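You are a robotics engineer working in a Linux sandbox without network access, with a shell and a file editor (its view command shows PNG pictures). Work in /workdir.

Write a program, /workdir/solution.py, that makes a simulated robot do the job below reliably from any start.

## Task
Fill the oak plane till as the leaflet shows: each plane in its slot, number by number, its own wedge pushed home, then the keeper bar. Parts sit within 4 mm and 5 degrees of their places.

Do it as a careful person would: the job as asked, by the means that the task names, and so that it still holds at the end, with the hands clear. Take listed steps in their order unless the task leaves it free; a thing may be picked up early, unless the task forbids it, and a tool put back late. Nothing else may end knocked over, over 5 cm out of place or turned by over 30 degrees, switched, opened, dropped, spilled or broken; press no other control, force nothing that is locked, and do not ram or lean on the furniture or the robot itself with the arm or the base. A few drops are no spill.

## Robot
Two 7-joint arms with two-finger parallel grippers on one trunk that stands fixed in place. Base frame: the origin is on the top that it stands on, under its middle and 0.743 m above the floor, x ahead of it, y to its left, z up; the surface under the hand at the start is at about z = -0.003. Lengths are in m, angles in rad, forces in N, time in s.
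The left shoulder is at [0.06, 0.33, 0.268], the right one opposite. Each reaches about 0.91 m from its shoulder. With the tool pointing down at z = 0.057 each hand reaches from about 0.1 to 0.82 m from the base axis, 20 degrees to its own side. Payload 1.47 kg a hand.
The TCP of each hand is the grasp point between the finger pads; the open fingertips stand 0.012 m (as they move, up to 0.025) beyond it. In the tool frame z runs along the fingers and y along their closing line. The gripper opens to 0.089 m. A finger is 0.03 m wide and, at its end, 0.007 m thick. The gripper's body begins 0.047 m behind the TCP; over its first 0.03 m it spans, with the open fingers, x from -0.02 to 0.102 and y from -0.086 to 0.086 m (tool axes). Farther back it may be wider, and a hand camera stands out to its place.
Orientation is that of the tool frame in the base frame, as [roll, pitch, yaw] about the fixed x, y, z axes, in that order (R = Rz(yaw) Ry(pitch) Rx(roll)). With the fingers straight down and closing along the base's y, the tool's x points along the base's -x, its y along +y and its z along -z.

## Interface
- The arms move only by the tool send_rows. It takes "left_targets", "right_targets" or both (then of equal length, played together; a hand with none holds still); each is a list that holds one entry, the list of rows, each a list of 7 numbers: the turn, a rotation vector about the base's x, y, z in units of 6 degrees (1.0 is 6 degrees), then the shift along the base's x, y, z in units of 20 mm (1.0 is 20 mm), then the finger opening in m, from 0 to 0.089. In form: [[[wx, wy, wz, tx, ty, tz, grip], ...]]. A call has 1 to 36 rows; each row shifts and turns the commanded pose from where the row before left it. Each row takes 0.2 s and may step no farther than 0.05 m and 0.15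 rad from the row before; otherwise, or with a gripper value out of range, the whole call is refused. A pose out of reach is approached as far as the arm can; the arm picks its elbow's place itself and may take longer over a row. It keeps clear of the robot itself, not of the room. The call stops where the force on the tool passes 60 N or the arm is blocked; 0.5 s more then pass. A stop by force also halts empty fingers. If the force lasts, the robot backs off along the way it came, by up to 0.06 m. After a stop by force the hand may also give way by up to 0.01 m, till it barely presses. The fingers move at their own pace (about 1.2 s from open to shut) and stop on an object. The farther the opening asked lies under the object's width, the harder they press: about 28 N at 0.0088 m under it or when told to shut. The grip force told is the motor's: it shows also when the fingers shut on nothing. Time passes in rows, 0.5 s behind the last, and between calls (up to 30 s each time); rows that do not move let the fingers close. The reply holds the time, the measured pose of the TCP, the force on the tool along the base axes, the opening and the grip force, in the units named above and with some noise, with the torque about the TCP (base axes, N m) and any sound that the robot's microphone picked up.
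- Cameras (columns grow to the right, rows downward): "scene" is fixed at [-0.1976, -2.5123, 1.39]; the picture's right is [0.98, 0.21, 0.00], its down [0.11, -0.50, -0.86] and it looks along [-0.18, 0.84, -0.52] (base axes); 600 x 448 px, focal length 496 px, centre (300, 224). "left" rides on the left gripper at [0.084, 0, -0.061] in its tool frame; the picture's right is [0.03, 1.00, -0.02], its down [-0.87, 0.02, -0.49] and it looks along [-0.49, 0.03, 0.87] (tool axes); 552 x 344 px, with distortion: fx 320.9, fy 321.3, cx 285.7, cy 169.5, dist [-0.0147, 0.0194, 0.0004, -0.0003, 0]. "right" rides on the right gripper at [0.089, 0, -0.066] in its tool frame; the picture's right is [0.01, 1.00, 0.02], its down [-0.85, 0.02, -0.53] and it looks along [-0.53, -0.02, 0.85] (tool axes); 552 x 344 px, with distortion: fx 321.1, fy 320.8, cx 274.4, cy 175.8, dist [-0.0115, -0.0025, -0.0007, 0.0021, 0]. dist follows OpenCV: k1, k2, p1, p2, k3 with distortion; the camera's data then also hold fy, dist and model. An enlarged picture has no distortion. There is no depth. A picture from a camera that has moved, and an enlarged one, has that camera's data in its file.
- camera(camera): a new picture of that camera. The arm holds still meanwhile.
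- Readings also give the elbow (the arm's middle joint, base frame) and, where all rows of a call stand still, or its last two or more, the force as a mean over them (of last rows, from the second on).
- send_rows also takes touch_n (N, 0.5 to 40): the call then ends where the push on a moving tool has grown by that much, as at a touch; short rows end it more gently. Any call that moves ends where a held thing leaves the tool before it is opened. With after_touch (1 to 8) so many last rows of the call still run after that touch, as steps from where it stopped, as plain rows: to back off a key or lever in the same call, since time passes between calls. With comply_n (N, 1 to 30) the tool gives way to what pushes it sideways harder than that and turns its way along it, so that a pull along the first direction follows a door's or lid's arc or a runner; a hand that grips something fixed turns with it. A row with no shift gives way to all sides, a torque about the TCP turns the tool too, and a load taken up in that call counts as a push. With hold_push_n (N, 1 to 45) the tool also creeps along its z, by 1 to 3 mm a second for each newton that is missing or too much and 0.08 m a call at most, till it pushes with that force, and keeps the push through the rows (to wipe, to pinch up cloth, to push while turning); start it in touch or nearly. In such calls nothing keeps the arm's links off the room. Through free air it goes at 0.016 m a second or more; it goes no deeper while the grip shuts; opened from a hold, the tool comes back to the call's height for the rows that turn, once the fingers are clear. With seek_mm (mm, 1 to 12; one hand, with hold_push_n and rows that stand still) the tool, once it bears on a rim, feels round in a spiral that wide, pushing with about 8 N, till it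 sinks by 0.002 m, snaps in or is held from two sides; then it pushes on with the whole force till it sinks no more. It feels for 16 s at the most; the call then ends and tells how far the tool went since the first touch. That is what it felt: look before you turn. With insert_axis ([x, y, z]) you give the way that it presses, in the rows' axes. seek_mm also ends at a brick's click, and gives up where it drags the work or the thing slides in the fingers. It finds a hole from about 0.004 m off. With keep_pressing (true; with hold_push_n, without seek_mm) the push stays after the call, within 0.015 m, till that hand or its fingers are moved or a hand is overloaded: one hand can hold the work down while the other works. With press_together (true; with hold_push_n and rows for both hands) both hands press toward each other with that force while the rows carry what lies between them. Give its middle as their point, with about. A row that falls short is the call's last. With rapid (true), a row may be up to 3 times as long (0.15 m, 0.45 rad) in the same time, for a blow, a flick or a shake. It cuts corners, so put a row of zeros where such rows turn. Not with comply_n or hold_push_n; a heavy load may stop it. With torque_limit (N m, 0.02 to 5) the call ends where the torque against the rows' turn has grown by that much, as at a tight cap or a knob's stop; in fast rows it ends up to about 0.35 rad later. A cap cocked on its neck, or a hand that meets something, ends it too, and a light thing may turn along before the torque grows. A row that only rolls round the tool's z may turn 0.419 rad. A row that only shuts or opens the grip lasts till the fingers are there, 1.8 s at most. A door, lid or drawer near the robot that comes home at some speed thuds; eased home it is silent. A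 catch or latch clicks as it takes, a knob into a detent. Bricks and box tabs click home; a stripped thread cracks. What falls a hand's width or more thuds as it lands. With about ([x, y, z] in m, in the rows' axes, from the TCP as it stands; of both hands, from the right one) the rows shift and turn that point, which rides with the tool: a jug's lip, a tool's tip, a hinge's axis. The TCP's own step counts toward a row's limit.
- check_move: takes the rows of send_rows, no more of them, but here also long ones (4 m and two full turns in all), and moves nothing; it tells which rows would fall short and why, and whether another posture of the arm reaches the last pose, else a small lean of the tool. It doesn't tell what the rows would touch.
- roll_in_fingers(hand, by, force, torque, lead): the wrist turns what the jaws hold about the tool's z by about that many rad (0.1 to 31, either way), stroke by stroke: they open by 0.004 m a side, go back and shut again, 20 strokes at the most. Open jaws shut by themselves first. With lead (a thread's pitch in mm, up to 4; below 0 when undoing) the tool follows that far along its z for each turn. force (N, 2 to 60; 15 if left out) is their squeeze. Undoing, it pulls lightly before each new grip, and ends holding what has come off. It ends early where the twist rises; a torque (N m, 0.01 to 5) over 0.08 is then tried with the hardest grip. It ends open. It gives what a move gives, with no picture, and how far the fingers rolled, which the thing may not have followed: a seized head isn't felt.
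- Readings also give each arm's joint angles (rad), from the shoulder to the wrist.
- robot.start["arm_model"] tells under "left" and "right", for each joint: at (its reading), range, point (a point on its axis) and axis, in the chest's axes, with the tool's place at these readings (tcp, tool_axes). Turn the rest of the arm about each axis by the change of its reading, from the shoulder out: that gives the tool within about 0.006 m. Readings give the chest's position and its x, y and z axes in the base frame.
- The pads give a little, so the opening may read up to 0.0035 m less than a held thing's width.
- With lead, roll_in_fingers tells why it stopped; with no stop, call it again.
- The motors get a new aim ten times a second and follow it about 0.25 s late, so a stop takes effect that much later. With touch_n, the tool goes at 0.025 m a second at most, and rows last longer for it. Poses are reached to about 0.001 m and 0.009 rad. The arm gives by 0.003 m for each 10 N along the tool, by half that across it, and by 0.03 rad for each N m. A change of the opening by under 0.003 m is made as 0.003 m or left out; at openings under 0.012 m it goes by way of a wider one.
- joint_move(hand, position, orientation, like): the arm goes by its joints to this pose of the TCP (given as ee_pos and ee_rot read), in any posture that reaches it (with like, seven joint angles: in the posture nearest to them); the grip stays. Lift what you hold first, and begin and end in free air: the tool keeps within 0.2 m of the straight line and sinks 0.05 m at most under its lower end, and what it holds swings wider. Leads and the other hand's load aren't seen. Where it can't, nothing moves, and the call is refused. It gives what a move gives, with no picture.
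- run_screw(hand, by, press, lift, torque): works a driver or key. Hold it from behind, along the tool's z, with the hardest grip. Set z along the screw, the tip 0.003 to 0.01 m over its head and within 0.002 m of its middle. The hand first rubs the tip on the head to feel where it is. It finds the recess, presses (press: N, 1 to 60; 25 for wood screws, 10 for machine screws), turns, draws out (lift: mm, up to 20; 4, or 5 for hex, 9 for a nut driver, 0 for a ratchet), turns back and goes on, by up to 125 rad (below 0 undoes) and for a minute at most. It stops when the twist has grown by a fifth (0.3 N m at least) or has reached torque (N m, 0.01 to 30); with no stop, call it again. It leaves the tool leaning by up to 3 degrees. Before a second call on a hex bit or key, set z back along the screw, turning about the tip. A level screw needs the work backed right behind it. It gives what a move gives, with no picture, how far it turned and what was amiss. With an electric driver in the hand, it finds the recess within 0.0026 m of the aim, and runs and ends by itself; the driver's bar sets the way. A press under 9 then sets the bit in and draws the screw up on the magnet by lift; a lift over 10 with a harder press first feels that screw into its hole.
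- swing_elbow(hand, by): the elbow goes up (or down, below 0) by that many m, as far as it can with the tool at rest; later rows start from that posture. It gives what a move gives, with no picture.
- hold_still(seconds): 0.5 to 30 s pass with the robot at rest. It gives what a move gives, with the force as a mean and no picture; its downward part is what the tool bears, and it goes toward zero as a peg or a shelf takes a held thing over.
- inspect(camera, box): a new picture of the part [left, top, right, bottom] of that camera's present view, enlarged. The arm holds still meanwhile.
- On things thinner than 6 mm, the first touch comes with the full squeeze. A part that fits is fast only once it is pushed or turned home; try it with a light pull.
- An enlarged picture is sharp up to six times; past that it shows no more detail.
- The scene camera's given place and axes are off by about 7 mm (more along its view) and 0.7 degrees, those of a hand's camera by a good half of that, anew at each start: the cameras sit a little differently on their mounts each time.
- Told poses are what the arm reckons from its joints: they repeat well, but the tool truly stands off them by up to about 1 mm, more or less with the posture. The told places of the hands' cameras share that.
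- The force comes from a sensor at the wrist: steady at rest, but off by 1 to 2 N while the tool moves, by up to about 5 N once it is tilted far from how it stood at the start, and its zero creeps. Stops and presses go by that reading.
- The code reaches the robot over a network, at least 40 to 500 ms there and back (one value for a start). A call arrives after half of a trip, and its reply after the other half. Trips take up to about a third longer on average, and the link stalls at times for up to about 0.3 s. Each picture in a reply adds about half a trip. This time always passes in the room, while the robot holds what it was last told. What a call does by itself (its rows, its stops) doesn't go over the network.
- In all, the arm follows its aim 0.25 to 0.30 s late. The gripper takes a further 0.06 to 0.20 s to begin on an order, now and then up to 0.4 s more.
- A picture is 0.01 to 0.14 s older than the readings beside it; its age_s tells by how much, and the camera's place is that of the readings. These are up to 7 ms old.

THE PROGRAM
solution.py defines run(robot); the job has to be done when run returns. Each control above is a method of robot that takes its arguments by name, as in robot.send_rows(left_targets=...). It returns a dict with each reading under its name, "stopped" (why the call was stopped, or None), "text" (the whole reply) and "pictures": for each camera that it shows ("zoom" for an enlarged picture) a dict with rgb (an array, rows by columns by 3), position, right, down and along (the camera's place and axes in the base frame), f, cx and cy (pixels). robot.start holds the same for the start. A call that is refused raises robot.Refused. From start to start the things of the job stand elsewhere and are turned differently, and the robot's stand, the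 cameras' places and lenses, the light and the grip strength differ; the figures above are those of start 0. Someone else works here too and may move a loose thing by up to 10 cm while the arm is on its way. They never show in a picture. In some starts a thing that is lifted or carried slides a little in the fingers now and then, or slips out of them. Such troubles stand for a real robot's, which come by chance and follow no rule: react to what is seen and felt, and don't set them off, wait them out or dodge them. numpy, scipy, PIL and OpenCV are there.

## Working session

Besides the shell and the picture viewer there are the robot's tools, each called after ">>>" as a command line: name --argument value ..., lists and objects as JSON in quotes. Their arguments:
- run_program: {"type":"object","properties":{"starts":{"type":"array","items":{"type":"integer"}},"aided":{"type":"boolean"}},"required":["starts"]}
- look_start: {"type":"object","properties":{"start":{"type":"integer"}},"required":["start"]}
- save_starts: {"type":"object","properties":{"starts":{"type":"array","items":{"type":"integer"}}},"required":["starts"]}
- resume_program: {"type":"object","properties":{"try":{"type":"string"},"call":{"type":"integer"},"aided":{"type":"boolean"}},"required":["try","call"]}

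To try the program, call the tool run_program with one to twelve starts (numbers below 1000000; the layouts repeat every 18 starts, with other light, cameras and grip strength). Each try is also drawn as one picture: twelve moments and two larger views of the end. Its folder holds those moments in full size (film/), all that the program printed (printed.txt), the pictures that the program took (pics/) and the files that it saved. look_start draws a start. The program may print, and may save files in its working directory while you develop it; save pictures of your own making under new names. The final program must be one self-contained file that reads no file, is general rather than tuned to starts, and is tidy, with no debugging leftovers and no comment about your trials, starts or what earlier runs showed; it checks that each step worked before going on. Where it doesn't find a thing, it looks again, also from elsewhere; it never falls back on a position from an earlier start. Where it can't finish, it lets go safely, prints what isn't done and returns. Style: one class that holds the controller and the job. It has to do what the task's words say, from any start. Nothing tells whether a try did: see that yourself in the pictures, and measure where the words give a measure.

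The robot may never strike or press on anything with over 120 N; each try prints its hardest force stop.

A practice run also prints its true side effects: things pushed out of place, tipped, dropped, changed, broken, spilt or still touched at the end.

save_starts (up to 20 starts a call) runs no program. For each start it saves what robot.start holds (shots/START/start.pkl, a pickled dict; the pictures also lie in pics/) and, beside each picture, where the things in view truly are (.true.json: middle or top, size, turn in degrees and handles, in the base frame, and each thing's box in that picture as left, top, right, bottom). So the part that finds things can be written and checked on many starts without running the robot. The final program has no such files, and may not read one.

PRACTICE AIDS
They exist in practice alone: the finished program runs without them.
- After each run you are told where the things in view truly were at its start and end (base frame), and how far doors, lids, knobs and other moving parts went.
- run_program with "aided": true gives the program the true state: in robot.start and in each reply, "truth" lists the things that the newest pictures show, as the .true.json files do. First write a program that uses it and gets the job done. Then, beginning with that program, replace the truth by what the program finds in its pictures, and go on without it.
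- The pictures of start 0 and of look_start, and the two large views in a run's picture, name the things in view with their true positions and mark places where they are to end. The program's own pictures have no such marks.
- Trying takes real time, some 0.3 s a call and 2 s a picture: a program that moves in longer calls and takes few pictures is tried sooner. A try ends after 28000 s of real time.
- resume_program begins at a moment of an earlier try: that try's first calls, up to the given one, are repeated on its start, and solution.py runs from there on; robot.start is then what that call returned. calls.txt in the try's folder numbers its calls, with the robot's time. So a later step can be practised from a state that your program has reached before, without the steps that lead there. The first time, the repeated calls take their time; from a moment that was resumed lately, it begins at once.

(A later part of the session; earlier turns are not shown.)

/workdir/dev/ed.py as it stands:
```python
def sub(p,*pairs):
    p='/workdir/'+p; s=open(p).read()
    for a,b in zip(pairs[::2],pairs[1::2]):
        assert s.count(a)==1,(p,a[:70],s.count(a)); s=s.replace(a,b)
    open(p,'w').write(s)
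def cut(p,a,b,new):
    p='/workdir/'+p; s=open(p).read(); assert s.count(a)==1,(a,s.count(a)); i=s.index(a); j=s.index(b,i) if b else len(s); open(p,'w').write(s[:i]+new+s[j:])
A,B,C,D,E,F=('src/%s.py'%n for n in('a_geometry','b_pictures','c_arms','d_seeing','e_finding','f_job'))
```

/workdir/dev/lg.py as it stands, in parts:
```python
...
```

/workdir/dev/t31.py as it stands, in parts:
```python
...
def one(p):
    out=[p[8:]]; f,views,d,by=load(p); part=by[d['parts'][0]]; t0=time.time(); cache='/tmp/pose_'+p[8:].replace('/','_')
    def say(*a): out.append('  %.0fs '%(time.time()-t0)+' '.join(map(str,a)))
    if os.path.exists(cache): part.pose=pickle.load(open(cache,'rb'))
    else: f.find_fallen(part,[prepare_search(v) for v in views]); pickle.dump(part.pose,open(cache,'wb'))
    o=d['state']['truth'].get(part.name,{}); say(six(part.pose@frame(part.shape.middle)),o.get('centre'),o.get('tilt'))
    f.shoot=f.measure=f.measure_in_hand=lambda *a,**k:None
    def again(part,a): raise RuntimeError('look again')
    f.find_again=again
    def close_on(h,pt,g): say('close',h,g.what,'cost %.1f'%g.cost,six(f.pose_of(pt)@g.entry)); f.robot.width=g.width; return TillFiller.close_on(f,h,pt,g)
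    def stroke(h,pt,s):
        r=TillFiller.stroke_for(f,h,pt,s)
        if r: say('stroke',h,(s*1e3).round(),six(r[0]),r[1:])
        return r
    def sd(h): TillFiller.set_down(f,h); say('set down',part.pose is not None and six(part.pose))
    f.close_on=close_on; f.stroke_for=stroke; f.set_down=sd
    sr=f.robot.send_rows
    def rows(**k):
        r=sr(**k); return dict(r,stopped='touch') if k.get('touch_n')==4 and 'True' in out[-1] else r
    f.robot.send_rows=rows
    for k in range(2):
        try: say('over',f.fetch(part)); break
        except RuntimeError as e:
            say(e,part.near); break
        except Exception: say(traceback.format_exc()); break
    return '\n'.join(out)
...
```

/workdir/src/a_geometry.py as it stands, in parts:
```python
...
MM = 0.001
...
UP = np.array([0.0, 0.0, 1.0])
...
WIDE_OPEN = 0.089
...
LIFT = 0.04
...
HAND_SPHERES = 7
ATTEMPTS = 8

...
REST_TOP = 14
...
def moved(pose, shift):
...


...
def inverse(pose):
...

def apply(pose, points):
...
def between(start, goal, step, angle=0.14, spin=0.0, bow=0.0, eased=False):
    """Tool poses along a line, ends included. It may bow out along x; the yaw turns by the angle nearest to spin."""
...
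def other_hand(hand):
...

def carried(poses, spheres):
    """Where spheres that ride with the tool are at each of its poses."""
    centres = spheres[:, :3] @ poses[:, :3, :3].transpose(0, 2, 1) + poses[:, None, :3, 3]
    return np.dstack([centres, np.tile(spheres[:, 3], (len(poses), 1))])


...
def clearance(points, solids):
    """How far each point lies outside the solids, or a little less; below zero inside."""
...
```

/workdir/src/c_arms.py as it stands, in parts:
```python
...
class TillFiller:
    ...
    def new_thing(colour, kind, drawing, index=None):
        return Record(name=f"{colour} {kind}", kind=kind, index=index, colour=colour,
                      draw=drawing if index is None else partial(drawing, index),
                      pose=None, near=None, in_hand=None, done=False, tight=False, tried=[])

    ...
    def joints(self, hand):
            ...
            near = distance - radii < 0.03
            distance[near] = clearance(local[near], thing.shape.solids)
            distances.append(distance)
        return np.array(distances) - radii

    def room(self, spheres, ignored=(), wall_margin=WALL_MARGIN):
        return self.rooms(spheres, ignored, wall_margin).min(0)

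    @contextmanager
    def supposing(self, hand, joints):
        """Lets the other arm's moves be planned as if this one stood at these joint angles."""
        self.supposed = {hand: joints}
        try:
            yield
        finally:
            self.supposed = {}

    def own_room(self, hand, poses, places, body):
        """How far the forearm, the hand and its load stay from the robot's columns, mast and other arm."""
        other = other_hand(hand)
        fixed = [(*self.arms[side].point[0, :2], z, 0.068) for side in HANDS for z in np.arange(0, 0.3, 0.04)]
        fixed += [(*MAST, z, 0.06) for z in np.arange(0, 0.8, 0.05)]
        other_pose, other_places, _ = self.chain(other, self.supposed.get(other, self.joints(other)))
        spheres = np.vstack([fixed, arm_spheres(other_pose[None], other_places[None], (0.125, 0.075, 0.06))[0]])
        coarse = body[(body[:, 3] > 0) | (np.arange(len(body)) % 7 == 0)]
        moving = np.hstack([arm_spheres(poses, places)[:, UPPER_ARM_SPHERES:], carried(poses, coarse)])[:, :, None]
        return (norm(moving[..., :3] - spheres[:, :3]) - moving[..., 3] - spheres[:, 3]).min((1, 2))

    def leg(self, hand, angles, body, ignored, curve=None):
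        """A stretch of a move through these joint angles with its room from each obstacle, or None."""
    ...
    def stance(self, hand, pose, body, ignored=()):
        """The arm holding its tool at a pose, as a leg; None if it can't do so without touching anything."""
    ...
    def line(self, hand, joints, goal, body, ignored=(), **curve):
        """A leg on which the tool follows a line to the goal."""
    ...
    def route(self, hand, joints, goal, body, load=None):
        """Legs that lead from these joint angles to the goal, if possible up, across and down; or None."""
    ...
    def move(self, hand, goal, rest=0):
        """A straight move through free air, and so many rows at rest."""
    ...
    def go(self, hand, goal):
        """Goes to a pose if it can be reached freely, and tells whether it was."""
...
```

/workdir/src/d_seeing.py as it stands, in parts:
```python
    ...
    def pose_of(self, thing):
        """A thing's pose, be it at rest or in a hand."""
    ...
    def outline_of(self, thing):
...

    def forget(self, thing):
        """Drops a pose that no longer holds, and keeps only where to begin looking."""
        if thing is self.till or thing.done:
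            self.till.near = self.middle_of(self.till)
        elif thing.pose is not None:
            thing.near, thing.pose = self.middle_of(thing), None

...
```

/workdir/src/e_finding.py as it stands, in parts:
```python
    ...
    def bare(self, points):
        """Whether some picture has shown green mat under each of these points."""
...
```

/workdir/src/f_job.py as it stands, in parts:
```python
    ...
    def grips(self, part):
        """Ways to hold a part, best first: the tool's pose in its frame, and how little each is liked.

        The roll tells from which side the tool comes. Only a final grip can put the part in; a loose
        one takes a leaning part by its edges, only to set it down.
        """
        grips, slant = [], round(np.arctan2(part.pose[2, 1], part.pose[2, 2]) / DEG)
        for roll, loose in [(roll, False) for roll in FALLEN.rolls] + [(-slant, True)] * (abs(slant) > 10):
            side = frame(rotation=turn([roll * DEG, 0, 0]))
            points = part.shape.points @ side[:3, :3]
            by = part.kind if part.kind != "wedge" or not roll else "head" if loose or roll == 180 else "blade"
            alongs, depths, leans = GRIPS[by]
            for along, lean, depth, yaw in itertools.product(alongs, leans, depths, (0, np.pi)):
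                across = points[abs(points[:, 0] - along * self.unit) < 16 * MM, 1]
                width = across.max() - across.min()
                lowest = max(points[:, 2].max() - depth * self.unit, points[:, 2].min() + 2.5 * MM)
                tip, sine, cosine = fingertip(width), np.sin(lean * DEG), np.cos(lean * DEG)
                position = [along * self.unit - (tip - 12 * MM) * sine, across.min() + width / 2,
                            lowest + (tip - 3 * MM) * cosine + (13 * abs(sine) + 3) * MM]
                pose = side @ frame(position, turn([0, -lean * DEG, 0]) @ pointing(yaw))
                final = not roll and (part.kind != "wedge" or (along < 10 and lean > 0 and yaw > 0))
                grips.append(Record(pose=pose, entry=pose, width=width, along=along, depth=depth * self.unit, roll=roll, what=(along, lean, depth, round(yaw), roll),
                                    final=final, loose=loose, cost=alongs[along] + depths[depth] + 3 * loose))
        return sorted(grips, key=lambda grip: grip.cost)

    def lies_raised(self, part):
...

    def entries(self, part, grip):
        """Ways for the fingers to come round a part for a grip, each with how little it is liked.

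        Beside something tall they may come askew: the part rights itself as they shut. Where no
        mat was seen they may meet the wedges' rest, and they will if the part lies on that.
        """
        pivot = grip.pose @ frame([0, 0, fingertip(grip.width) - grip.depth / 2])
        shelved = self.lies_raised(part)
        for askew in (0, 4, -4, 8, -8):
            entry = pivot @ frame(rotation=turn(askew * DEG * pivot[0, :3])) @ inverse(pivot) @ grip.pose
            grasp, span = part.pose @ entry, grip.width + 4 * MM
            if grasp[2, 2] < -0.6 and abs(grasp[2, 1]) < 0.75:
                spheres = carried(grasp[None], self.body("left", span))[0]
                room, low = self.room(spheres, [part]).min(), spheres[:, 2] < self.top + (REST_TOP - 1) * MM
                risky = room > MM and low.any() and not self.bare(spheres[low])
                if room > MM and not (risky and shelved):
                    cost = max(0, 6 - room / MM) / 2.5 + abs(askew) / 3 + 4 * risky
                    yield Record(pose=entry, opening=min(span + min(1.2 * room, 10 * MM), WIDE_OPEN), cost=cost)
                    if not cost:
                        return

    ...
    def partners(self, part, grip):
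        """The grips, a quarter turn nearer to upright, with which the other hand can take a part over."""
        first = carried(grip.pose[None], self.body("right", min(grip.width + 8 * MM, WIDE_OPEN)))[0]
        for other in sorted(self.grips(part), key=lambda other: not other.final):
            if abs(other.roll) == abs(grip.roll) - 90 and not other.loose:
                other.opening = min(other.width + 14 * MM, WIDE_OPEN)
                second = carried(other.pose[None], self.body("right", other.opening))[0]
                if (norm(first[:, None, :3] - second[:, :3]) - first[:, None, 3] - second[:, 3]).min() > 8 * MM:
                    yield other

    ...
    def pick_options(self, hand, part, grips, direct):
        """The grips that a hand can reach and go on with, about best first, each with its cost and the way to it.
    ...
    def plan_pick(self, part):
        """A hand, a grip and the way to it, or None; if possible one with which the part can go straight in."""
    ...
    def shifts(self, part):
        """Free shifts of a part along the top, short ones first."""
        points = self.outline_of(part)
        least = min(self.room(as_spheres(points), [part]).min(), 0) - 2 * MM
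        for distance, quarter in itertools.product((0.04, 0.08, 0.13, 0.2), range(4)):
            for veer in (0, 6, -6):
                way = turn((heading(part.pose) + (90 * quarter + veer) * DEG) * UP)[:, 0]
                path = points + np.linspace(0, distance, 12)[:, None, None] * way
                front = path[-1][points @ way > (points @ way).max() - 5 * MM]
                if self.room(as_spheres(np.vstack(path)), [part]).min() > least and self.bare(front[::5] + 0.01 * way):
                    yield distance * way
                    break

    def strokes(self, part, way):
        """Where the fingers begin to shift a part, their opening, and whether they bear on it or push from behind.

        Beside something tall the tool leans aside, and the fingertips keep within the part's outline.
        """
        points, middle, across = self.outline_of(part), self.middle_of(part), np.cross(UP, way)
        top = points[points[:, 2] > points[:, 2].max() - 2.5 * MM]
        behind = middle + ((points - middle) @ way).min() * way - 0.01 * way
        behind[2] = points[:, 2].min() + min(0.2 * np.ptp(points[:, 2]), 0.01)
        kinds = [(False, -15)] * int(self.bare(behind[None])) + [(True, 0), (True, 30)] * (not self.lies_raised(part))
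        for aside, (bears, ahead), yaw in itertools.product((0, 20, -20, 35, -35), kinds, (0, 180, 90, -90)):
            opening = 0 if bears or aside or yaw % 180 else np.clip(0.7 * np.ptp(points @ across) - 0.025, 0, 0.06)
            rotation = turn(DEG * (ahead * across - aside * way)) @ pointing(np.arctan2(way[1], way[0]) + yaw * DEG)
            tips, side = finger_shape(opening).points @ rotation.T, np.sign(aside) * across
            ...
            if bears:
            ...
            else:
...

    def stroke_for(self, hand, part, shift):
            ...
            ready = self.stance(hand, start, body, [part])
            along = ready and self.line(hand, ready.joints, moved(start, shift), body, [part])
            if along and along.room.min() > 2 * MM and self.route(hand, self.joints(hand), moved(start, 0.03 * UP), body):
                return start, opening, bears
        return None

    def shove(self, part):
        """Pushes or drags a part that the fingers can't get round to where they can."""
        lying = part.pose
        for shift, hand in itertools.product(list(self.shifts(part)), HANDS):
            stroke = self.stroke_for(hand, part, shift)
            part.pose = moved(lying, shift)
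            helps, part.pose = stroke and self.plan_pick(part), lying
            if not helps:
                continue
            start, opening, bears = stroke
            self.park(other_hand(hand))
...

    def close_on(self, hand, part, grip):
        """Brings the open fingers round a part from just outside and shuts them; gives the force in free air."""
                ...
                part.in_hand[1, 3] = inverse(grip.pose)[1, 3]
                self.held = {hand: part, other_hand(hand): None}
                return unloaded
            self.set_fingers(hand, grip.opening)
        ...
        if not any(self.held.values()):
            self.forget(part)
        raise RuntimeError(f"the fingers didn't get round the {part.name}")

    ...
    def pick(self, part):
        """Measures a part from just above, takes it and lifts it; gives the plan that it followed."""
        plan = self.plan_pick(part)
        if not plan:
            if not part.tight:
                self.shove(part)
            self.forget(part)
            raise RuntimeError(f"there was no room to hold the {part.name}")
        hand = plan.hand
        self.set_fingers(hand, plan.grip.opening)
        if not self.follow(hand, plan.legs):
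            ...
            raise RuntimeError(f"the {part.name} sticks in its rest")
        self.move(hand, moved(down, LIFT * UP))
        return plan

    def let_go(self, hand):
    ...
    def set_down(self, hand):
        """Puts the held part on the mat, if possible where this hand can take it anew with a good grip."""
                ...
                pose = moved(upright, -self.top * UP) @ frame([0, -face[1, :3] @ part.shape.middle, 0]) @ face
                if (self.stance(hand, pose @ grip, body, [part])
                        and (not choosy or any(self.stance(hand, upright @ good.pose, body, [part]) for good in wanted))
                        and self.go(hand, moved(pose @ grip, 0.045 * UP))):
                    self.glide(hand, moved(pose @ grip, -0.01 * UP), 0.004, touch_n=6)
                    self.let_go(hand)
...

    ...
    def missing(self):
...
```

```bash
cd /workdir && python3 dev/lg.py 042_13 70 200 150 'aim_camera|check_neigh|swing|find black|set_fingers<pick' | cut -c1-170 | head -90
```

```text
 fallen 54s [350.2 334.6 29.8 -25.1 0.4 6.4] true [0.35,0.334,0.031] -174.0 25 [-0.007,0.068]
 grip NONE
 grip left (60,-15,6,0,25) open 6 cost 17.0
#71 l set_fingers<shove 1 [399.7 307.5 219.5] [180. -1.9 0. ] F [-0.4,-0.4,0.4] g 0.0 17
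#73 l go<shove 5 [388.3 344.8 121. ] [-179.9 0. 6.3] F [-0.5,0.1,0.5] g 0.0 18
#74 l shove<pick 20 T4 [388.6 344.9 91.6] [-179.9 0. 6.3] F [0.0,-0.3,0.8] g 0.0 18 STOP row 17 : touch
#75 l shove<pick 3 [389.1 344.9 91.3] [-179.9 -0.1 6.4] F [-2.4,-0.5,8.9] g 0.0 22
 MOVED black plane [0.35,0.334,0.031] -174.0 26 [-0.007,0.068] by [0. 0. 0.]
#76 l shove<pick 5 T20 [438.1 350.9 87.2] [-179.9 0. 6.3] F [0.0,-0.4,0.1] g 0.0 18
 MOVED black plane [0.362,0.334,0.028] -174.0 39 [-0.007,0.064] by [12. 0. -3.]
 MOVED red plane [0.361,0.383,0.03] -174.0 3 [-0.007,0.068] by [0. 3. 0.]
#77 l shove<pick 5 [433.1 350.4 138.1] [-179.9 -0.1 6.3] F [-0.1,0.3,-0.1] g 0.0 17
!! Trouble: there was no room to hold the black plane.
#78 l set_fingers<let_go 1 [432.9 350.4 137.6] [-179.9 0. 6.3] F [-0.1,0.3,-0.2] g 7.9 0
#79 l let_go<empty_hands 5 [433. 350.5 197.9] [-179.9 -0.1 6.3] F [0.1,-0.2,0.0] g 7.9 0
== black plane 2 #79
 fallen 71s [362.5 334. 27.3 -38.3 0.3 6.4] true [0.362,0.334,0.028] -174.0 39 [-0.007,0.064]
 grip NONE
 grip left (60,-30,6,0,38) open 8 cost 17.9
#88 l set_fingers<shove 1 [430. 342.1 219.4] [-179.9 -1.8 0. ] F [-0.3,-0.1,0.1] g 0.0 21
#90 l go<shove 5 [411.9 354.4 116.4] [180. 0.1 6.3] F [-0.1,0.2,0.0] g 0.0 20
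#91 l shove<pick 20 T4 [412.1 354. 76.8] [180. 0. 6.3] F [-0.1,0.2,0.1] g 0.0 20
 MOVED black plane [0.362,0.333,0.024] -174.0 53 [-0.007,0.055] by [0. -1. -4.]
 MOVED red plane [0.36,0.386,0.032] -173.0 7 [-0.007,0.07] by [-1. 3. 2.]
#92 l shove<pick 5 [407.5 353.7 127.2] [180. -0.1 6.3] F [-0.4,0.3,0.4] g 0.0 21
 grip left (60,-30,6,0,38) open 8 cost 17.9
#94 r set_fingers<shove 1 [270.2 -495.3 479.8] [-179.9 -0.1 -80.1] F [-0.2,0.1,0.0] g 0.0 22
#96 r go<shove 7 [413.3 345.2 116.5] [145. 0. -173.8] F [-0.2,-0.5,0.3] g 0.0 22
#97 r shove<pick 21 T4 [413.1 345.6 75.8] [145. 0. -173.8] F [0.4,-0.2,-0.1] g 0.0 21
#98 r shove<pick 5 [407.5 345.2 125.3] [145. 0. -173.8] F [0.2,-0.6,-0.1] g 0.0 22
 grip left (-60,-30,6,3,38) open 6 cost 18.3
#101 l go<shove 19 [486.7 348.4 55.9] [-165. -0.1 96.4] F [-0.3,0.4,0.5] g 0.0 20
#102 l shove<pick 15 T4 [487.2 348.5 26.7] [-165. -0.1 96.4] F [0.1,0.2,0.8] g 0.0 21
#103 l shove<pick 5 T12 [437.9 342.4 27.3] [-165.1 -0.1 96.4] F [2.7,1.4,5.6] g 0.0 20
 MOVED black plane [0.326,0.324,0.004] -174.0 90 [-0.007,0.015] by [-36. -9. -20.]
 MOVED red plane [0.359,0.387,0.03] -174.0 0 [-0.007,0.066] by [-1. 1. -2.]
 MOVED brown plane [0.384,0.253,0.03] 175.0 0 [-0.007,0.066] by [0. -2. 0.]
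#104 l shove<pick 5 [442.4 343.3 76.7] [-165.1 -0.1 96.4] F [-0.2,0.1,0.4] g 0.0 21
 MOVED black plane [0.324,0.324,0.004] -174.0 90 [-0.007,0.015] by [-2. 0. 0.]
!! Trouble: there was no room to hold the black plane.
#105 l set_fingers<let_go 1 [442.3 343.3 76.3] [-165. -0.1 96.4] F [0.0,0.1,0.4] g 7.9 0
#106 l let_go<empty_hands 5 [457. 345. 134.6] [-165.1 -0.1 96.4] F [0.0,0.3,-0.2] g 7.9 0
#107 r set_fingers<let_go 1 [270.3 -494.6 479.5] [-179.9 0.2 -79.9] F [-0.3,0.2,0.1] g 7.9 0
#108 r let_go<empty_hands 5 [269.8 -494.7 540. ] [-179.9 0.2 -79.9] F [0.0,0.1,0.1] g 7.9 0
== black plane 3 #110
 fallen 1s [323.8 323.8 3.4 -90. 0. 5.8] true [0.324,0.324,0.004] -174.0 90 [-0.007,0.015]
 grip NONE
 grip NONE
 grip NONE
 grip left (-48,-15,13,0,90) open 5 cost 9.7
#121 l set_fingers<shove 1 [269.8 429.6 479.8] [-179.9 -0.2 80.2] F [-0.2,-0.6,0.4] g 0.0 22
#123 l go<shove 9 [448.5 336.6 51.8] [-165. 0. 95.7] F [0.3,0.2,0.6] g 0.0 23
#124 l shove<pick 15 T4 [448.6 336.6 22.2] [-165. 0. 95.7] F [0.0,0.3,0.5] g 0.0 22
#125 l shove<pick 5 T12 [398.2 332.1 22.2] [-165. 0. 95.7] F [0.7,0.4,0.0] g 0.0 22
 MOVED black plane [0.281,0.319,0.004] -174.0 90 [-0.007,0.015] by [-43. -5. 0.]
#126 l shove<pick 5 [403.5 332. 72.8] [-165.1 0. 95.7] F [0.2,0.2,-0.1] g 0.0 23
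!! Trouble: there was no room to hold the black plane.
#127 l set_fingers<let_go 1 [403.6 332. 72.6] [-165.1 0. 95.7] F [0.2,0.7,0.0] g 7.9 0
#128 l let_go<empty_hands 5 [418.9 334.2 130.3] [-165.1 0. 95.7] F [0.1,0.4,0.1] g 7.9 0
== black plane 4 #129
 fallen 27s [280.8 319.5 3.3 -90. 0. 5.8] true [0.281,0.319,0.004] -174.0 90 [-0.007,0.015]
 grip left (-48,-15,24,3,90) open 5 cost 5.8
#141 l pick<fetch 5 [230.8 314.3 116.1] [179.9 15.1 5.8] F [0.4,0.2,0.3] g 78.0 0
 fit f0142_black_plane pick share 0.82 of 28 change [-0. 0. 0.3 -0. 0. -0. ] ERR [-0.2 0.8 -0.7] -0.2
#143 l close_on<pick 9 [230.8 315.3 55.6] [179.9 15. 5.8] F [0.0,0.6,0.3] g 78.0 0
#144 l close_on<pick 4 T6 [230. 315.8 26.1] [180. 14.9 5.8] F [-0.8,0.3,0.8] g 78.0 0 STOP row 4 : touch
#145 l close_on<pick 3 [231.4 314.3 55.9] [179.9 14.9 5.8] F [-0.3,0.5,0.2] g 78.0 0
!! Trouble: the fingers didn't get round the black plane.
#146 l go<park 6 [232.5 314. 111.9] [179.9 15. 5.8] F [0.1,0.2,0.1] g 78.0 0
== black plane 5 #147
 fallen 55s [280.7 319.5 3.4 -90. 0. 5.7] true [0.281,0.319,0.004] -174.0 90 [-0.007,0.015]
 grip right (-48,-15,24,3,90) open 6 cost 7.8
 fit f0160_black_plane pick share 0.80 of 23 change [0.4 -0.1 -0.5 -0. 0.1 -0. ] ERR [0.1 0.1 -0.5] -0.4
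#161 r close_on<pick 8 [231.4 313.8 56. ] [-179.9 15. 5.9] F [0.2,-0.1,0.1] g 78.5 0
#162 r close_on<pick 4 T6 [232. 314.9 20.3] [-179.5 14.8 6. ] F [-0.5,-0.4,0.4] g 78.5 0 STOP row 4 : touch
#163 r close_on<pick 3 [231.3 313.3 56.1] [179.6 15.2 5.2] F [0.3,-0.4,0.2] g 78.5 0
!! Trouble: the fingers didn't get round the black plane.
#164 r go<park 6 [231.2 312.6 112.7] [179.1 15.2 5.1] F [0.2,-0.3,0.0] g 78.5 0
== black plane 6 #165
 fallen 3s [280.7 319.5 3.3 -90. 0. 5.7] true [0.281,0.319,0.004] -174.0 90 [-0.007,0.015]
 grip left (-48,-15,24,3,90) open 6 cost 9.7
#176 l pick<fetch 5 [230.5 314.3 116. ] [-180. 15.1 5.7] F [0.0,0.1,0.6] g 78.7 0
 fit f0177_black_plane pick share 0.82 of 28 change [0.1 0. 0.4 -0. -0.1 0. ] ERR [-0.2 0.9 -0.7] -0.2
#178 l close_on<pick 9 [231.1 314.8 56. ] [-180. 15.1 5.7] F [-0.2,0.1,0.5] g 78.7 0
#179 l close_on<pick 4 T6 [230.8 314.8 20.7] [-180. 15. 5.7] F [-0.1,0.0,0.3] g 78.7 0 STOP row 4 : touch
#180 l close_on<pick 3 [230.5 314.8 55.7] [180. 15. 5.8] F [0.1,0.3,0.4] g 78.7 0
!! Trouble: the fingers didn't get round the black plane.
#181 l go<park 6 [230.8 314.7 111.8] [180. 15. 5.8] F [-0.1,0.3,0.5] g 78.7 0
== black plane 7 #182
 fallen 3s [280.9 319.5 3.4 -90. 0. 5.8] true [0.281,0.319,0.004] -174.0 90 [-0.007,0.015]
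```

```bash
cd /workdir && python3 dev/lg.py 042_17 355 467 150 'aim_camera|check_neigh|swing|find |set_fingers|let_go|park' | cut -c1-150 | head -70
```

```text
#355 l raise_from_rest<pick 6 [227.6 -181. 56.2] [-175.9 -10. -6. ] F [1.0,-0.5,-0.4] g 9.9 24
 TRUE orange wedge [0.276,-0.184,0.032] 174.0 4 [0.019,0.044] by [1. -1. 20.]
#356 l pick<fetch 2 [227.5 -180.3 76.1] [-175.9 -10. -6. ] F [1.3,-0.7,-0.5] g 9.9 23
 TRUE orange wedge [0.276,-0.183,0.052] 174.0 4 [0.039,0.064] by [0. 1. 20.]
#357 l pick<fetch 4 [253.6 -159.3 104.1] [158.2 -2.2 -1.4] F [1.3,-0.2,-0.3] g 9.9 24
 TRUE orange wedge [0.298,-0.172,0.076] 175.0 23 [0.056,0.096] by [22. 11. 24.]
DROP orange wedge
 MOVED orange wedge [0.304,-0.153,-0.006] 174.0 169 [-0.029,0.017] by [6. 19. -82.]
!! Trouble: dropped.
== orange wedge 1 #361
 fallen 62s [304.5 -152.5 -6.9 -178.4 10.1 -6.4] true [0.304,-0.153,-0.006] 174.0 169 [-0.029,0.017]
 grip NONE
 grip NONE
 grip NONE
 grip NONE
 grip NONE
 grip NONE
 grip NONE
 grip right (2,-15,6,0,180) open 6 cost 8.6
#373 r go<shove 21 [395. -179.8 299.8] [144.4 -14.3 178.2] F [-0.2,0.3,0.0] g 0.0 18
#374 r go<shove 19 [395.3 -179.5 51.6] [144.3 -14.2 178.3] F [-0.5,-0.4,0.3] g 0.0 18
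#375 r shove<pick 16 T4 [395.1 -179.4 21.1] [144.4 -14.1 178.3] F [-0.3,0.5,0.0] g 0.0 18
#376 r shove<pick 12 T12 [296.3 -170.3 21.4] [144.8 -14. 177.9] F [-1.5,-2.8,1.7] g 0.0 18 STOP row 10 : touch
 MOVED orange wedge [0.281,-0.146,-0.006] 174.0 169 [-0.029,0.017] by [-23. 7. 0.]
 MOVED cream wedge [0.248,-0.366,0.012] -173.0 0 [0.0,0.023] by [-9. -7. 0.]
 MOVED red wedge [0.237,-0.278,0.012] -173.0 0 [0.0,0.023] by [-29. -7. 0.]
 MOVED brown wedge [0.232,-0.235,0.012] -173.0 0 [0.0,0.023] by [-39. -8. 0.]
 MOVED wedge rest [0.234,-0.279,-0.001] -83.0 0 [-0.009,0.006] by [-30. -8. 0.]
#377 r shove<pick 5 [302.7 -168.8 71.6] [144.3 -14.1 178.1] F [-0.4,0.0,-0.1] g 0.0 18
 MOVED orange wedge [0.282,-0.152,-0.006] 178.0 169 [-0.029,0.017] by [1. -6. 0.]
!! Trouble: there was no room to hold the orange wedge.
== orange wedge 2 #379
 fallen 76s [232. -234.4 11.4 0. 0. 6.8] true [0.232,-0.235,0.012] -173.0 0 [0.0,0.023]
 fallen 56s [283.6 -152.4 3.3 180. 0. 178.3] true [0.282,-0.152,-0.006] 178.0 169 [-0.029,0.017]
 fallen 52s [282.2 -151.9 -6.2 -178.8 9.5 -2.1] true [0.282,-0.152,-0.006] 178.0 169 [-0.029,0.017]
 grip NONE
 grip NONE
 grip NONE
 grip NONE
 grip NONE
 grip right (2,-15,13,0,180) open 14 cost 2.5
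#398 r go<shove 19 [367.4 -178. 54. ] [-163. -34.6 82.7] F [-0.6,0.6,0.4] g 0.0 17
#399 r shove<pick 16 T4 [367.4 -178.2 23.3] [-163. -34.6 82.7] F [-0.4,0.4,0.2] g 0.0 17
#400 r shove<pick 12 T12 [227.3 -173.4 23.5] [-163. -34.6 82.6] F [0.3,0.1,0.9] g 0.0 17
 MOVED orange wedge [0.254,-0.145,-0.006] 176.0 169 [-0.029,0.017] by [-28. 7. 0.]
 MOVED cream wedge [0.236,-0.368,0.012] -157.0 0 [0.0,0.023] by [-12. -2. 0.]
 MOVED red wedge [0.201,-0.286,0.012] -157.0 0 [0.0,0.023] by [-36. -8. 0.]
 MOVED brown wedge [0.184,-0.246,0.012] -157.0 0 [0.0,0.023] by [-48. -11. 0.]
 MOVED wedge rest [0.198,-0.288,-0.001] -67.0 0 [-0.009,0.006] by [-36. -9. 0.]
#401 r shove<pick 5 [231.6 -173.1 73. ] [-163. -34.5 82.7] F [-0.3,0.4,0.1] g 0.0 17
!! Trouble: there was no room to hold the orange wedge.
== orange wedge 3 #404
 fallen 74s [184.5 -245.9 11.3 0. 0. 22.3] true [0.184,-0.246,0.012] -157.0 0 [0.0,0.023]
 fallen 51s [255.9 -142.9 -4.2 -169.1 8.2 -4.6] true [0.254,-0.145,-0.006] 176.0 169 [-0.029,0.017]
 fallen 57s [257. -144.2 4.3 12.5 0.3 -6.4] true [0.254,-0.145,-0.006] 176.0 169 [-0.029,0.017]
 grip NONE
!! Trouble: there was no room to hold the orange wedge.
== orange wedge 4 #421
 fallen 56s [256.5 -144.5 2.5 12.4 1.9 -6.3] true [0.254,-0.145,-0.006] 176.0 169 [-0.029,0.017]
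 grip NONE
 grip NONE
!! Trouble: there was no room to hold the orange wedge.
== orange wedge 5 #430
 fallen 59s [256. -144.3 2.2 12.5 1.1 -6.5] true [0.254,-0.145,-0.006] 176.0 169 [-0.029,0.017]
 grip NONE
 grip NONE
!! Trouble: there was no room to hold the orange wedge.
== orange wedge 6 #439
 fallen 57s [256.2 -144.7 3.2 0. 0. -4.7] true [0.254,-0.145,-0.006] 176.0 169 [-0.029,0.017]
 grip NONE
```

```bash
cd /workdir && python3 dev/lg.py 042_6 545 640 140 'aim_camera|check_neigh|swing|find |set_fingers|let_go|park|TRUE|raise_from|close_on' | cut -c1-140 | head -50
```

```text
#545 r pick<fetch 4 [246.5 -346.6 100.6] [-175.2 -25.2 -161.3] F [0.4,0.5,0.3] g 12.1 28
DROP red wedge
 MOVED red wedge [0.278,-0.323,0.02] -171.0 0 [0.009,0.031] by [-4. 13. -51.]
!! Trouble: dropped.
== red wedge 1 #549
 fallen 7s [278.4 -322.5 20.5 0. 0. 9.2] true [0.278,-0.323,0.02] -171.0 0 [0.009,0.031]
 grip right (22,-10,13,3,0) open 10 cost 3.5
#561 r pick<fetch 6 [254.7 -326.3 145.4] [-179.9 10.1 9.1] F [0.6,0.7,0.4] g 22.0 0
 fit f0562_red_wedge pick share 0.84 of 47 change [-0.2 -0.3 -0.2 0. 0. -0. ] ERR [0.3 0.2 0.3] 0.2
#567 r pick<fetch 2 [255.2 -326.1 86. ] [-179.9 10. 9.1] F [0.4,0.7,0.2] g 12.1 27
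#568 r go<set_down 4 [255.1 -325.9 132.8] [-179.9 10. 9.1] F [0.4,0.7,0.1] g 12.1 28
#569 r go<set_down 7 [276.3 -520.4 132.3] [179.8 10.1 0. ] F [0.5,0.6,0.0] g 12.1 28
#570 r go<set_down 4 [276.1 -519.6 77.2] [179.8 10.1 0.1] F [0.5,0.6,0.3] g 12.1 28
#571 r set_down<fetch 14 T6 [277.4 -520.4 32.3] [179.8 10.2 0.1] F [0.6,0.9,0.8] g 12.1 28 STOP row 14 : touch
 MOVED red wedge [0.3,-0.52,0.007] -180.0 0 [-0.004,0.018] by [22. -198. -100.]
 grip right (4,0,13,3,0) open 14 cost 0.0
#577 r pick<fetch 7 [256.7 -519.5 129.8] [179.9 -0.1 0. ] F [0.3,0.8,0.2] g 26.5 0
 fit f0578_red_wedge pick share 0.86 of 48 change [0.1 0.6 -0.1 -0. -0. 0.4] ERR(old) [0.1 0.6 -0.4] 0.4
#583 r pick<fetch 2 [256.7 -519.2 70.3] [179.9 0. 0.5] F [0.3,0.9,0.0] g 12.1 28
#584 r go<set_down 3 [256.7 -520.2 75.3] [179.9 0. 0. ] F [0.2,0.9,0.2] g 12.1 28
#585 r set_down<fetch 14 T6 [256.8 -519.8 29.9] [180. 0. 0.] F [0.0,1.0,1.3] g 12.1 28 STOP row 14 : touch
 grip right (4,0,13,0,0) open 14 cost 1.0
#591 r pick<fetch 7 [256.5 -519.5 129.3] [-179.9 -0.1 -179.9] F [0.3,1.0,0.3] g 26.5 0
 fit f0592_red_wedge pick share 0.89 of 63 change [0.2 0.4 -0.4 -0. -0. 0. ] ERR(old) [0.2 0.4 -0.7] 0.0
#597 r pick<fetch 2 [256.5 -519.8 68.8] [-179.9 0. -179.9] F [0.3,0.9,-0.3] g 12.1 28
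#598 r go<set_down 3 [256.9 -520.5 74.4] [-179.9 0. -179.9] F [0.3,0.9,-0.2] g 12.1 28
#599 r set_down<fetch 14 T6 [257. -520.7 28.7] [-179.9 0. -179.9] F [0.1,0.9,0.1] g 12.1 28 STOP row 14 : touch
!! Trouble: no grip on the red wedge leads to its place.
== red wedge 2 #601
 grip right (4,-10,13,3,0) open 14 cost 2.0
#605 r pick<fetch 7 [259. -520.1 131.6] [180. 10.1 0.1] F [0.3,0.8,0.2] g 26.5 0
 fit f0606_red_wedge pick share 0.86 of 42 change [0.7 -0.3 -0.1 0. 0. 0.5] ERR(old) [-0.3 0.7 -0.4] 0.5
#611 r pick<fetch 2 [259.3 -520.8 71.6] [-180. 10.1 0.5] F [0.3,0.8,0.1] g 12.1 28
#612 r go<set_down 3 [258.7 -520.3 76.7] [-180. 10.1 0. ] F [0.4,0.9,0.0] g 12.1 28
#613 r set_down<fetch 14 T6 [259.1 -520.1 31.8] [-180. 10.1 0. ] F [0.5,1.1,0.5] g 12.1 28 STOP row 14 : touch
 grip right (4,-10,13,0,0) open 14 cost 3.0
#619 r pick<fetch 7 [258.6 -520.2 131.2] [179.8 -10.1 -179.8] F [0.3,0.9,0.3] g 26.5 0
 fit f0620_red_wedge pick share 0.88 of 63 change [0.6 -0.1 -0.4 0. 0. 0. ] ERR(old) [0.6 -0.1 -0.6] 0.0
#625 r pick<fetch 2 [259.4 -519.4 71.7] [179.8 -10.1 -179.8] F [0.2,1.1,-0.3] g 12.1 28
#626 r go<set_down 3 [258.5 -520.4 77.3] [179.8 -10.1 -179.9] F [0.3,1.1,-0.1] g 12.1 28
#627 r set_down<fetch 14 T6 [259.1 -520.5 31.8] [-179.7 -10. -179.9] F [0.3,1.2,0.4] g 12.1 28 STOP row 14 : touch
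 grip right (22,-10,13,0,0) open 14 cost 3.0
#633 r pick<fetch 7 [276.4 -520. 131.9] [-179.7 -10. 180. ] F [0.1,1.0,0.2] g 26.5 0
 fit f0634_red_wedge pick share 0.87 of 62 change [0.1 -0.3 -0.4 -0. -0. 0.2] ERR(old) [0.1 -0.3 -0.6] 0.2
#639 r pick<fetch 2 [275.9 -520.4 71.4] [179.8 -10.1 -179.9] F [0.1,0.8,-0.2] g 12.1 28
#640 r go<set_down 3 [276.9 -519.9 76.2] [179.8 -10.1 -179.9] F [0.2,0.9,-0.3] g 12.1 28
```

```bash
cd /workdir/dev && cat > e51.py <<'E'
from ed import *
sub(A,'ATTEMPTS = 8','ATTEMPTS = 12','''def carried(poses''','''@contextmanager
def imagining(things, pose):
    """Lets moves be planned as if things lay at another pose or, with None, were gone."""
    real = [thing.pose for thing in things]
    for thing in things:
        thing.pose = pose
    try:
        yield
    finally:
        for thing, pose in zip(things, real):
            thing.pose = pose


def carried(poses''')
sub(C,'tight=False, tried=[])','tight=False, tried=[], misses=0)')
sub(F,'''        """Free shifts of a part along the top, short ones first."""
''','''        """Free shifts of a part along the top, short ones first; lengthwise only, if it could topple."""
''','''itertools.product((0.04, 0.08, 0.13, 0.2), range(4)):''','''itertools.product((0.04, 0.08, 0.13, 0.2), range(4) if self.lies_flat(part) else (0, 2)):''',
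'''    def entries(self''','''    def lies_flat(self, part):
        return np.ptp(self.outline_of(part)[:, 2]) < part.shape.size.min() + 4 * MM

    def entries(self''',
'''        kinds = [(False, -15)] * int(self.bare(behind[None])) + [(True, 0), (True, 30)] * (not self.lies_raised(part))
''','''        kinds = [(False, -15)] if self.bare(behind[None]) else []
        if self.lies_flat(part) and not self.lies_raised(part):
            kinds += [(True, 0), (True, 30)]
''',
'''            along = ready and self.line(hand, ready.joints, moved(start, shift), body, [part])
            if along and along.room.min() > 2 * MM and self.route(hand, self.joints(hand), moved(start, 0.03 * UP), body):
                return start, opening, bears
''','''            along = ready and self.line(hand, ready.joints, moved(start, shift), body, [part])
            if not along or along.room.min() < 2 * MM:
                continue
            low = np.vstack(carried(between(start, along.goal, 0.01), body))[:, :3]
            low = low[(low[:, 2] < self.top + REST_TOP * MM) & (self.distance_to(part, low) > 8 * MM)]
            if (bears or self.bare(low)) and self.route(hand, self.joints(hand), moved(start, 0.03 * UP), body):
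                return start, opening, bears
''',
'''            part.pose = moved(lying, shift)
            helps, part.pose = stroke and self.plan_pick(part), lying
            if not helps:
                continue
''','''            with imagining([part], moved(lying, shift)):
                if not stroke or not self.plan_pick(part):
                    continue
''',
'''    def close_on(self''','''    def make_room(self, part):
        """Sets a loose neighbour aside if that leaves room for the fingers, and else shifts the part itself."""
        points = self.outline_of(part)
        loose = [other for other in self.missing() if other is not part and other.pose is not None]
        gaps = [self.distance_to(other, points).min() for other in loose]
        near = [loose[k] for k in np.argsort(gaps)[:2] if gaps[k] < 0.025]
        for group in filter(None, (near[:1], near[1:], near, near[::-1])):
            with imagining(group, None):
                helps = self.plan_pick(part)
            plan = helps and not group[0].misses and self.plan_pick(group[0])
            if plan:
                self.take(group[0], plan)
                return self.set_down(plan.hand)
        return self.shove(part)

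    def close_on(self''',
'''                self.held = {hand: part, other_hand(hand): None}
''','''                self.held, part.misses = {hand: part, other_hand(hand): None}, 0
''',
'''            self.forget(part)
        raise RuntimeError(f"the fingers didn't''','''            part.misses += 1
            self.forget(part)
        raise RuntimeError(f"the fingers didn't''',
'''        """Measures a part from just above, takes it and lifts it; gives the plan that it followed."""
        plan = self.plan_pick(part)
        if not plan:
            if not part.tight:
                self.shove(part)
            self.forget(part)
            raise RuntimeError(f"there was no room to hold the {part.name}")
        hand = plan.hand
''','''        """Takes a part and gives the plan that it followed; where the fingers keep missing it, makes room."""
        plan = part.misses % 4 < 3 and self.plan_pick(part)
        if not plan:
            part.misses += part.misses % 4 == 3
            if not part.tight:
                self.make_room(part)
            self.forget(part)
            raise RuntimeError(f"there was no room to hold the {part.name}")
        self.take(part, plan)
        return plan

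    def take(self, part, plan):
        """Measures a part from just above, grips it and lifts it."""
        hand = plan.hand
''','''        self.move(hand, moved(down, LIFT * UP))
        return plan
''','''        self.move(hand, moved(down, LIFT * UP))
''',
'''                if (self.stance(hand, pose @ grip, body, [part])
                        and (not choosy or any(self.stance(hand, upright @ good.pose, body, [part]) for good in wanted))
                        and self.go(hand, moved(pose @ grip, 0.045 * UP))):
''','''                with imagining([part], upright):
                    suits = (self.stance(hand, pose @ grip, body, [part])
                             and (not choosy or any(self.pick_options(hand, part, wanted, True))))
                if suits and self.go(hand, moved(pose @ grip, 0.045 * UP)):
''',
'''grips.append(Record(pose=pose, entry=pose, width=width, along''','''grips.append(Record(pose=pose, entry=pose, width=width, opening=min(width + 14 * MM, WIDE_OPEN), along''',
'''                other.opening = min(other.width + 14 * MM, WIDE_OPEN)
''','')
sub(F,'''        plan = part.misses % 4 < 3 and self.plan_pick(part)
        if not plan:
            part.misses += part.misses % 4 == 3
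''','''        plan = part.misses < 3 and self.plan_pick(part)
        if not plan:
            part.misses = 0
''')
sub(D,'''    def forget(self''','''    def distance_to(self, thing, points):
        return clearance(apply(inverse(self.pose_of(thing)), points), thing.shape.solids)

    def forget(self''')
E
python3 e51.py && sed -i 's/f.shoot=f.measure=f.measure_in_hand=/f.shoot=f.faces_back=f.measure=f.measure_in_hand=/; s/say(.close.,h,g.what/say("close",pt.name,h,g.what/; s/def sd(h): TillFiller.set_down(f,h); say(.set down.,part.pose is not None and six(part.pose))/def sd(h): pt=f.held[h]; TillFiller.set_down(f,h); say("set down",pt.pose is not None and six(pt.pose))/' t31.py && time python3 t31.py 042_2_112 042_13_70 042_13_119 042_17_70 042_17_97 042_15_70 042_15_87 042_6_558 2>&1 | cut -c1-160; ls ../runs/042_start6/v05*
```

```text
042_start2/v0112_fallen_orange_plane.pkl
 0s [ 293. 345. 11. 90. 0. -179.] [0.293, 0.345, 0.011] 90
 11s close brown plane left (0, 0, 18, 3, 0) cost 0.7 [323. 399. 70. 180. 0. -1.]
 12s set down [460. 520. -1. -0. 0. -60.]
 12s there was no room to hold the orange plane [0.29 0.34 0.01]
042_start13/v0070_fallen_black_plane.pkl
 0s [350. 335. 30. -25. 0. 6.] [0.35, 0.334, 0.031] 25
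 23s close brown plane left (0, 0, 24, 3, 0) cost 0.0 [384. 255. 63. 180. 0. -7.]
 24s set down [540. 440. -7. 0. 0. -30.]
 24s there was no room to hold the black plane [0.35 0.33 0.03]
042_start13/v0119_fallen_black_plane.pkl
 2s [324. 324. 3. -90. 0. 6.] [0.324, 0.324, 0.004] 90
 19s close brown plane left (0, 0, 24, 3, 0) cost 0.0 [384. 254. 63. 180. 0. -4.]
 19s set down [580. 400. -7. 0. 0. -60.]
 19s there was no room to hold the black plane [0.32 0.32 0. ]
042_start17/v0070_fallen_black_plane.pkl
 0s [331. 278. 27. 0. 0. 166.] [0.331, 0.277, 0.027] 0
 12s there was no room to hold the black plane [0.33 0.28 0.03]
042_start17/v0097_fallen_black_plane.pkl
 0s [324. 259. 2. -90. 0. 167.] [0.324, 0.258, 0.002] 90
 16s close brown plane left (0, 0, 24, 3, 0) cost 0.0 [318. 320. 61. 180. 0. 167.]
 17s set down [ 580. 360. -8. 0. 0. -120.]
 17s there was no room to hold the black plane [0.32 0.26 0. ]
042_start15/v0070_fallen_black_plane.pkl
 44s [346. 226. 3. 90. 0. 5.] [0.346, 0.226, 0.003] 90
 54s close orange plane left (0, 0, 24, 3, 0) cost 0.2 [297. 272. 64. 180. 0. 7.]
 55s set down [460. 400. -7. 0. 0. -60.]
 55s there was no room to hold the black plane [0.35 0.23 0. ]
042_start15/v0087_fallen_black_plane.pkl
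 41s [398. 230. 4. 90. 0. 6.] [0.398, 0.23, 0.003] 90
 46s close black plane left (60, 0, 24, 0, -90) cost 3.0 [ 461. 236. 13. 180. 0. -174.]
 49s close black plane right (0, 30, 24, 0, 0) cost 0.0 [359. 181. 141. 131. 21. 123.]
 49s over right
../runs/042_start6/v0557_fallen_red_wedge.pkl
real	1m46.554s
user	3m18.249s
sys	0m2.354s
```

```bash
cd /workdir/dev && cat > e52.py <<'E'
from ed import *
sub(F,'''        behind[2] = points[:, 2].min() + min(0.2 * np.ptp(points[:, 2]), 0.01)
''','''        if self.lies_flat(part):
            behind[2] -= 0.3 * np.ptp(points[:, 2])
''')
E
python3 e52.py; time python3 t31.py 042_17_70 042_6_557 2>&1 | cut -c1-160
```

```text
042_start17/v0070_fallen_black_plane.pkl
 0s [331. 278. 27. 0. 0. 166.] [0.331, 0.277, 0.027] 0
 9s stroke left [-39. 9. 0.] [ 446. 235. 55. -164. -20. 74.] (0, False)
 10s stroke right [-39. 9. 0.] [ 446. 235. 55. -164. -20. 74.] (0, False)
 12s stroke left [-78. 19. 0.] [ 446. 235. 55. -164. -20. 74.] (0, False)
 14s there was no room to hold the black plane [0.25 0.3 0.03]
042_start6/v0557_fallen_red_wedge.pkl
 3s [ 278. -322. 20. 0. 0. 9.] [0.278, -0.323, 0.02] 0
 4s close red wedge right (22, -10, 13, 3, 0) cost 2.5 [ 255. -326. 45. 180. 10. 9.]
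 5s set down [ 341. -497. -4. 0. 0. -150.]
 6s close red wedge right (4, 50, 13, 3, 0) cost 0.0 [ 346. -494. 32. -180. -50. -150.]
 6s over right
real	0m16.139s
user	0m23.177s
sys	0m0.397s
```

```bash
cd /workdir && grep -m1 -B6 "hardest at 60" runs/042_start13/log.txt | cut -c1-220; for x in "042_10 111 116" "042_10 376 380" "042_17 570 579"; do echo; python3 dev/lg.py $x 210 'TRUE|fit'; done
```

```text
#192 554s l swing swing_to<go [270.1 429.2 481.2] dq 0.02 F [-0.4,0.1,0.8] g 88.8 head pan,tilt:[0.052,1.058]
 grip right (-48,-15,24,3,90) open 6 cost 11.7
#193 560s r set_fingers<pick 1 [270.1 -494.7 479.9] [-179.9 0.1 -79.9] F [0.4,-0.3,0.2] M [0.03,0.06,0.0] g 78.5 0 head pan,tilt:[0.052,1.058]
#194 564s r swing swing_to<pick [228.9 314.7 115. ] dq 0.02 F [0.6,0.1,0.4] g 78.5 head pan,tilt:[0.052,1.058]
 fit f0195_black_plane pick share 0.80 of 23 change [-0. -0. -0.5 -0. 0.1 -0. ] ERR [-0.1 0.1 -0.6] -0.3
#196 566s r close_on<pick 8 [231.7 314. 56.4] [-179.9 15.1 5.7] F [0.8,-0.2,0.5] M [0.03,0.1,-0.02] g 78.5 0 head pan,tilt:[0.052,1.058]
#197 569s r close_on<pick 4 {'touch_n': 6} [231.5 313.8 20.4] [-179.8 15.1 5.7] F [0.5,-0.3,0.0] M [0.05,0.07,-0.03] g 78.5 0 STOP row 4 : the force on the tool passed its limit at 60 N (the readings are from after the s

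#112 l swing swing_to<go [270.2 495.1 480.3] dq 0.01 F [-0.2,0.3,0.0] g 88.8
 grip NONE
 grip NONE
 grip NONE
 grip left (24,0,18,0,90) open 14 cost 1.9
#113 l set_fingers<shove 1 [270.2 495.2 480.1] [-179.9 -0.1 80. ] F [0.0,0.3,0.2] g 0.0 19
#114 l go<shove 36 [138.2 484.3 303. ] [178. -29.5 -156.1] F [-0.1,0.5,0.3] g 0.0 20 STOP row 36 : the arm was blocked (forearm on something outside) the left forearm leant on something,up to 69 N: hardest pres
!! Trouble: the left arm didn't get there: stopped in row 36 (left hand): the arm was blocked (forearm on something outside); the commanded pose is now the measured one.
#115 l set_fingers<let_go 1 [138.2 484.3 302.9] [178. -29.4 -156.1] F [-0.1,0.5,0.3] g 7.9 0 hardest press of base,trunk or arm so far:69 N
#116 l let_go<empty_hands 5 [137. 481.6 328.6] [177.8 -29.4 -155.9] F [-0.2,0.5,0.3] g 7.9 0 STOP row 4 : the arm was blocked (forearm on something outside) the left forearm leant on something,up to 53 N: harde
== orange plane 2 #116

#376 l pick<fetch 6 [306.9 -174.4 144.3] [179.9 -40.2 -0.7] F [-0.1,0.3,-0.7] g 22.3 0 hardest press of base,trunk or arm so far:102 N
#378 l close_on<pick 9 [307.1 -174.2 138.7] [180. -40.2 -0.7] F [0.0,0.4,-0.4] g 22.3 0 left hand out of reach,approached as far as the arm can:row 1 (row 1: the arm would meet the other arm; short by 0.005 m a
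!! Trouble: the left arm didn't get there: it fell short.
== orange wedge 1 #378
#379 l swing swing_to<go [269.5 494.7 481. ] dq 0.01 F [-0.2,0.4,-0.4] g 22.3 hardest press of base,trunk or arm so far:102 N
 grip left (4,30,13,3,0) open 14 cost 3.9
#380 l swing swing_to<pick [308.5 -175.3 299.4] dq 0.03 F [-0.2,0.3,-0.8] g 22.3 hardest press of base,trunk or arm so far:102 N

#570 r pick<fetch 7 [164.4 -301.9 138.3] [179.9 30.1 23.6] F [0.3,0.4,-0.5] g 27.2 0
#572 r close_on<pick 9 [164.6 -302. 105.6] [179.9 30.1 23.6] F [-0.1,0.6,0.0] g 27.2 0 right hand out of reach,approached as far as the arm can:row 4 (row 4: the arm would meet the robot's body; short by 0.008 
!! Trouble: the right arm didn't get there: it fell short.
== red wedge 1 #572
#573 r go<park 3 [164.1 -302.1 121.4] [179.9 30. 23.6] F [0.0,0.6,-0.2] g 27.2 0
#574 r swing swing_to<go [269.7 -495.2 480.1] dq 0.00 F [-0.3,0.5,0.0] g 27.2
 grip right (4,-40,13,3,0) open 14 cost 5.0
#575 r swing swing_to<pick [166. -301.7 299.9] dq 0.00 F [-0.2,0.7,-0.1] g 27.2
#576 r pick<fetch 7 [166.4 -301.6 137.8] [179.9 40.2 23.2] F [0.1,1.0,-0.3] g 27.2 0
#578 r close_on<pick 9 [166.9 -301.3 101.5] [179.9 40.1 23.2] F [0.0,1.0,-0.2] g 27.2 0 right hand out of reach,approached as far as the arm can:row 4 (row 4: the arm would meet the robot's body; short by 0.004
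!! Trouble: the right arm didn't get there: it fell short.
== red wedge 2 #578
#579 r go<park 3 [165.5 -301.9 121.5] [179.9 40. 23.2] F [0.3,0.6,-0.3] g 27.2 0
```

```bash
cd /workdir; grep -l "hardest press" runs/*/log.txt; grep -h "leant" runs/*/log.txt | cut -c1-330; echo; grep -m1 -B8 "so far:102" runs/042_start10/log.txt | cut -c1-200; ls runs/042_start10 | grep -E '^(s|v)01'
```

```text
runs/042_start10/log.txt
#114 269s l go<shove 36 [138.2 484.3 303. ] [178. -29.5 -156.1] F [-0.1,0.5,0.3] M [-0.09,-0.04,0.07] g 0.0 20 STOP row 36 : the arm was blocked (forearm on something outside) the left forearm leant on something,up to 69 N: hardest press of base,trunk or arm so far:69 N stops so far:1
#116 273s l let_go<empty_hands 5 [137. 481.6 328.6] [177.8 -29.4 -155.9] F [-0.2,0.5,0.3] M [-0.09,-0.04,0.08] g 7.9 0 STOP row 4 : the arm was blocked (forearm on something outside) the left forearm leant on something,up to 53 N: hardest press of base,trunk or arm so far:69 N stops so far:2
#187 459s l let_go<empty_hands 5 [279.4 227. 176.6] [-157.9 0.2 177. ] F [0.1,0.5,-0.1] M [-0.08,0.01,0.04] g 7.9 0 STOP row 4 : the arm was blocked (forearm on something outside) the left forearm leant on something,up to 103 N: hardest press of base,trunk or arm so far:102 N stops so far:3

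 TRUE cream plane [0.283,0.198,0.117] 177.0 23 [0.082,0.152] by [12. 5. 47.]
DROP cream plane
#184 454s l set_fingers<pick 1 [280.9 214. 153.5] [-157.1 0.5 176.7] F [0.2,0.5,-0.2] M [-0.09,0.02,0.04] g 37.2 0 hardest press of base,trunk or arm so far:69 N stops so far:2
 MOVED cream plane [0.279,0.226,0.033] 158.0 32 [-0.001,0.067] by [-4. 28. -84.]
 MOVED brown plane [0.392,0.256,0.03] 173.0 0 [-0.001,0.061] by [0. 3. 0.]
#185 455s l set_fingers<pick 1 [280.8 214. 153.4] [-157.1 0.5 176.7] F [0.1,0.5,-0.3] M [-0.1,0.02,0.03] g 0.0 22 hardest press of base,trunk or arm so far:69 N stops so far:2
!! Trouble: dropped.
#186 456s l set_fingers<let_go 1 [280.8 214. 153.4] [-157.1 0.5 176.7] F [0.1,0.5,-0.1] M [-0.08,0.01,0.04] g 7.9 0 hardest press of base,trunk or arm so far:69 N stops so far:2
#187 459s l let_go<empty_hands 5 [279.4 227. 176.6] [-157.9 0.2 177. ] F [0.1,0.5,-0.1] M [-0.08,0.01,0.04] g 7.9 0 STOP row 4 : the arm was blocked (forearm on something outside) the left forearm lea
s0103.pkl
s0116.pkl
s0127.pkl
s0173.pkl
s0187.pkl
v0111_fallen_orange_plane.pkl
v0136_fallen_orange_plane.pkl
v0195_fallen_cream_plane.pkl
```

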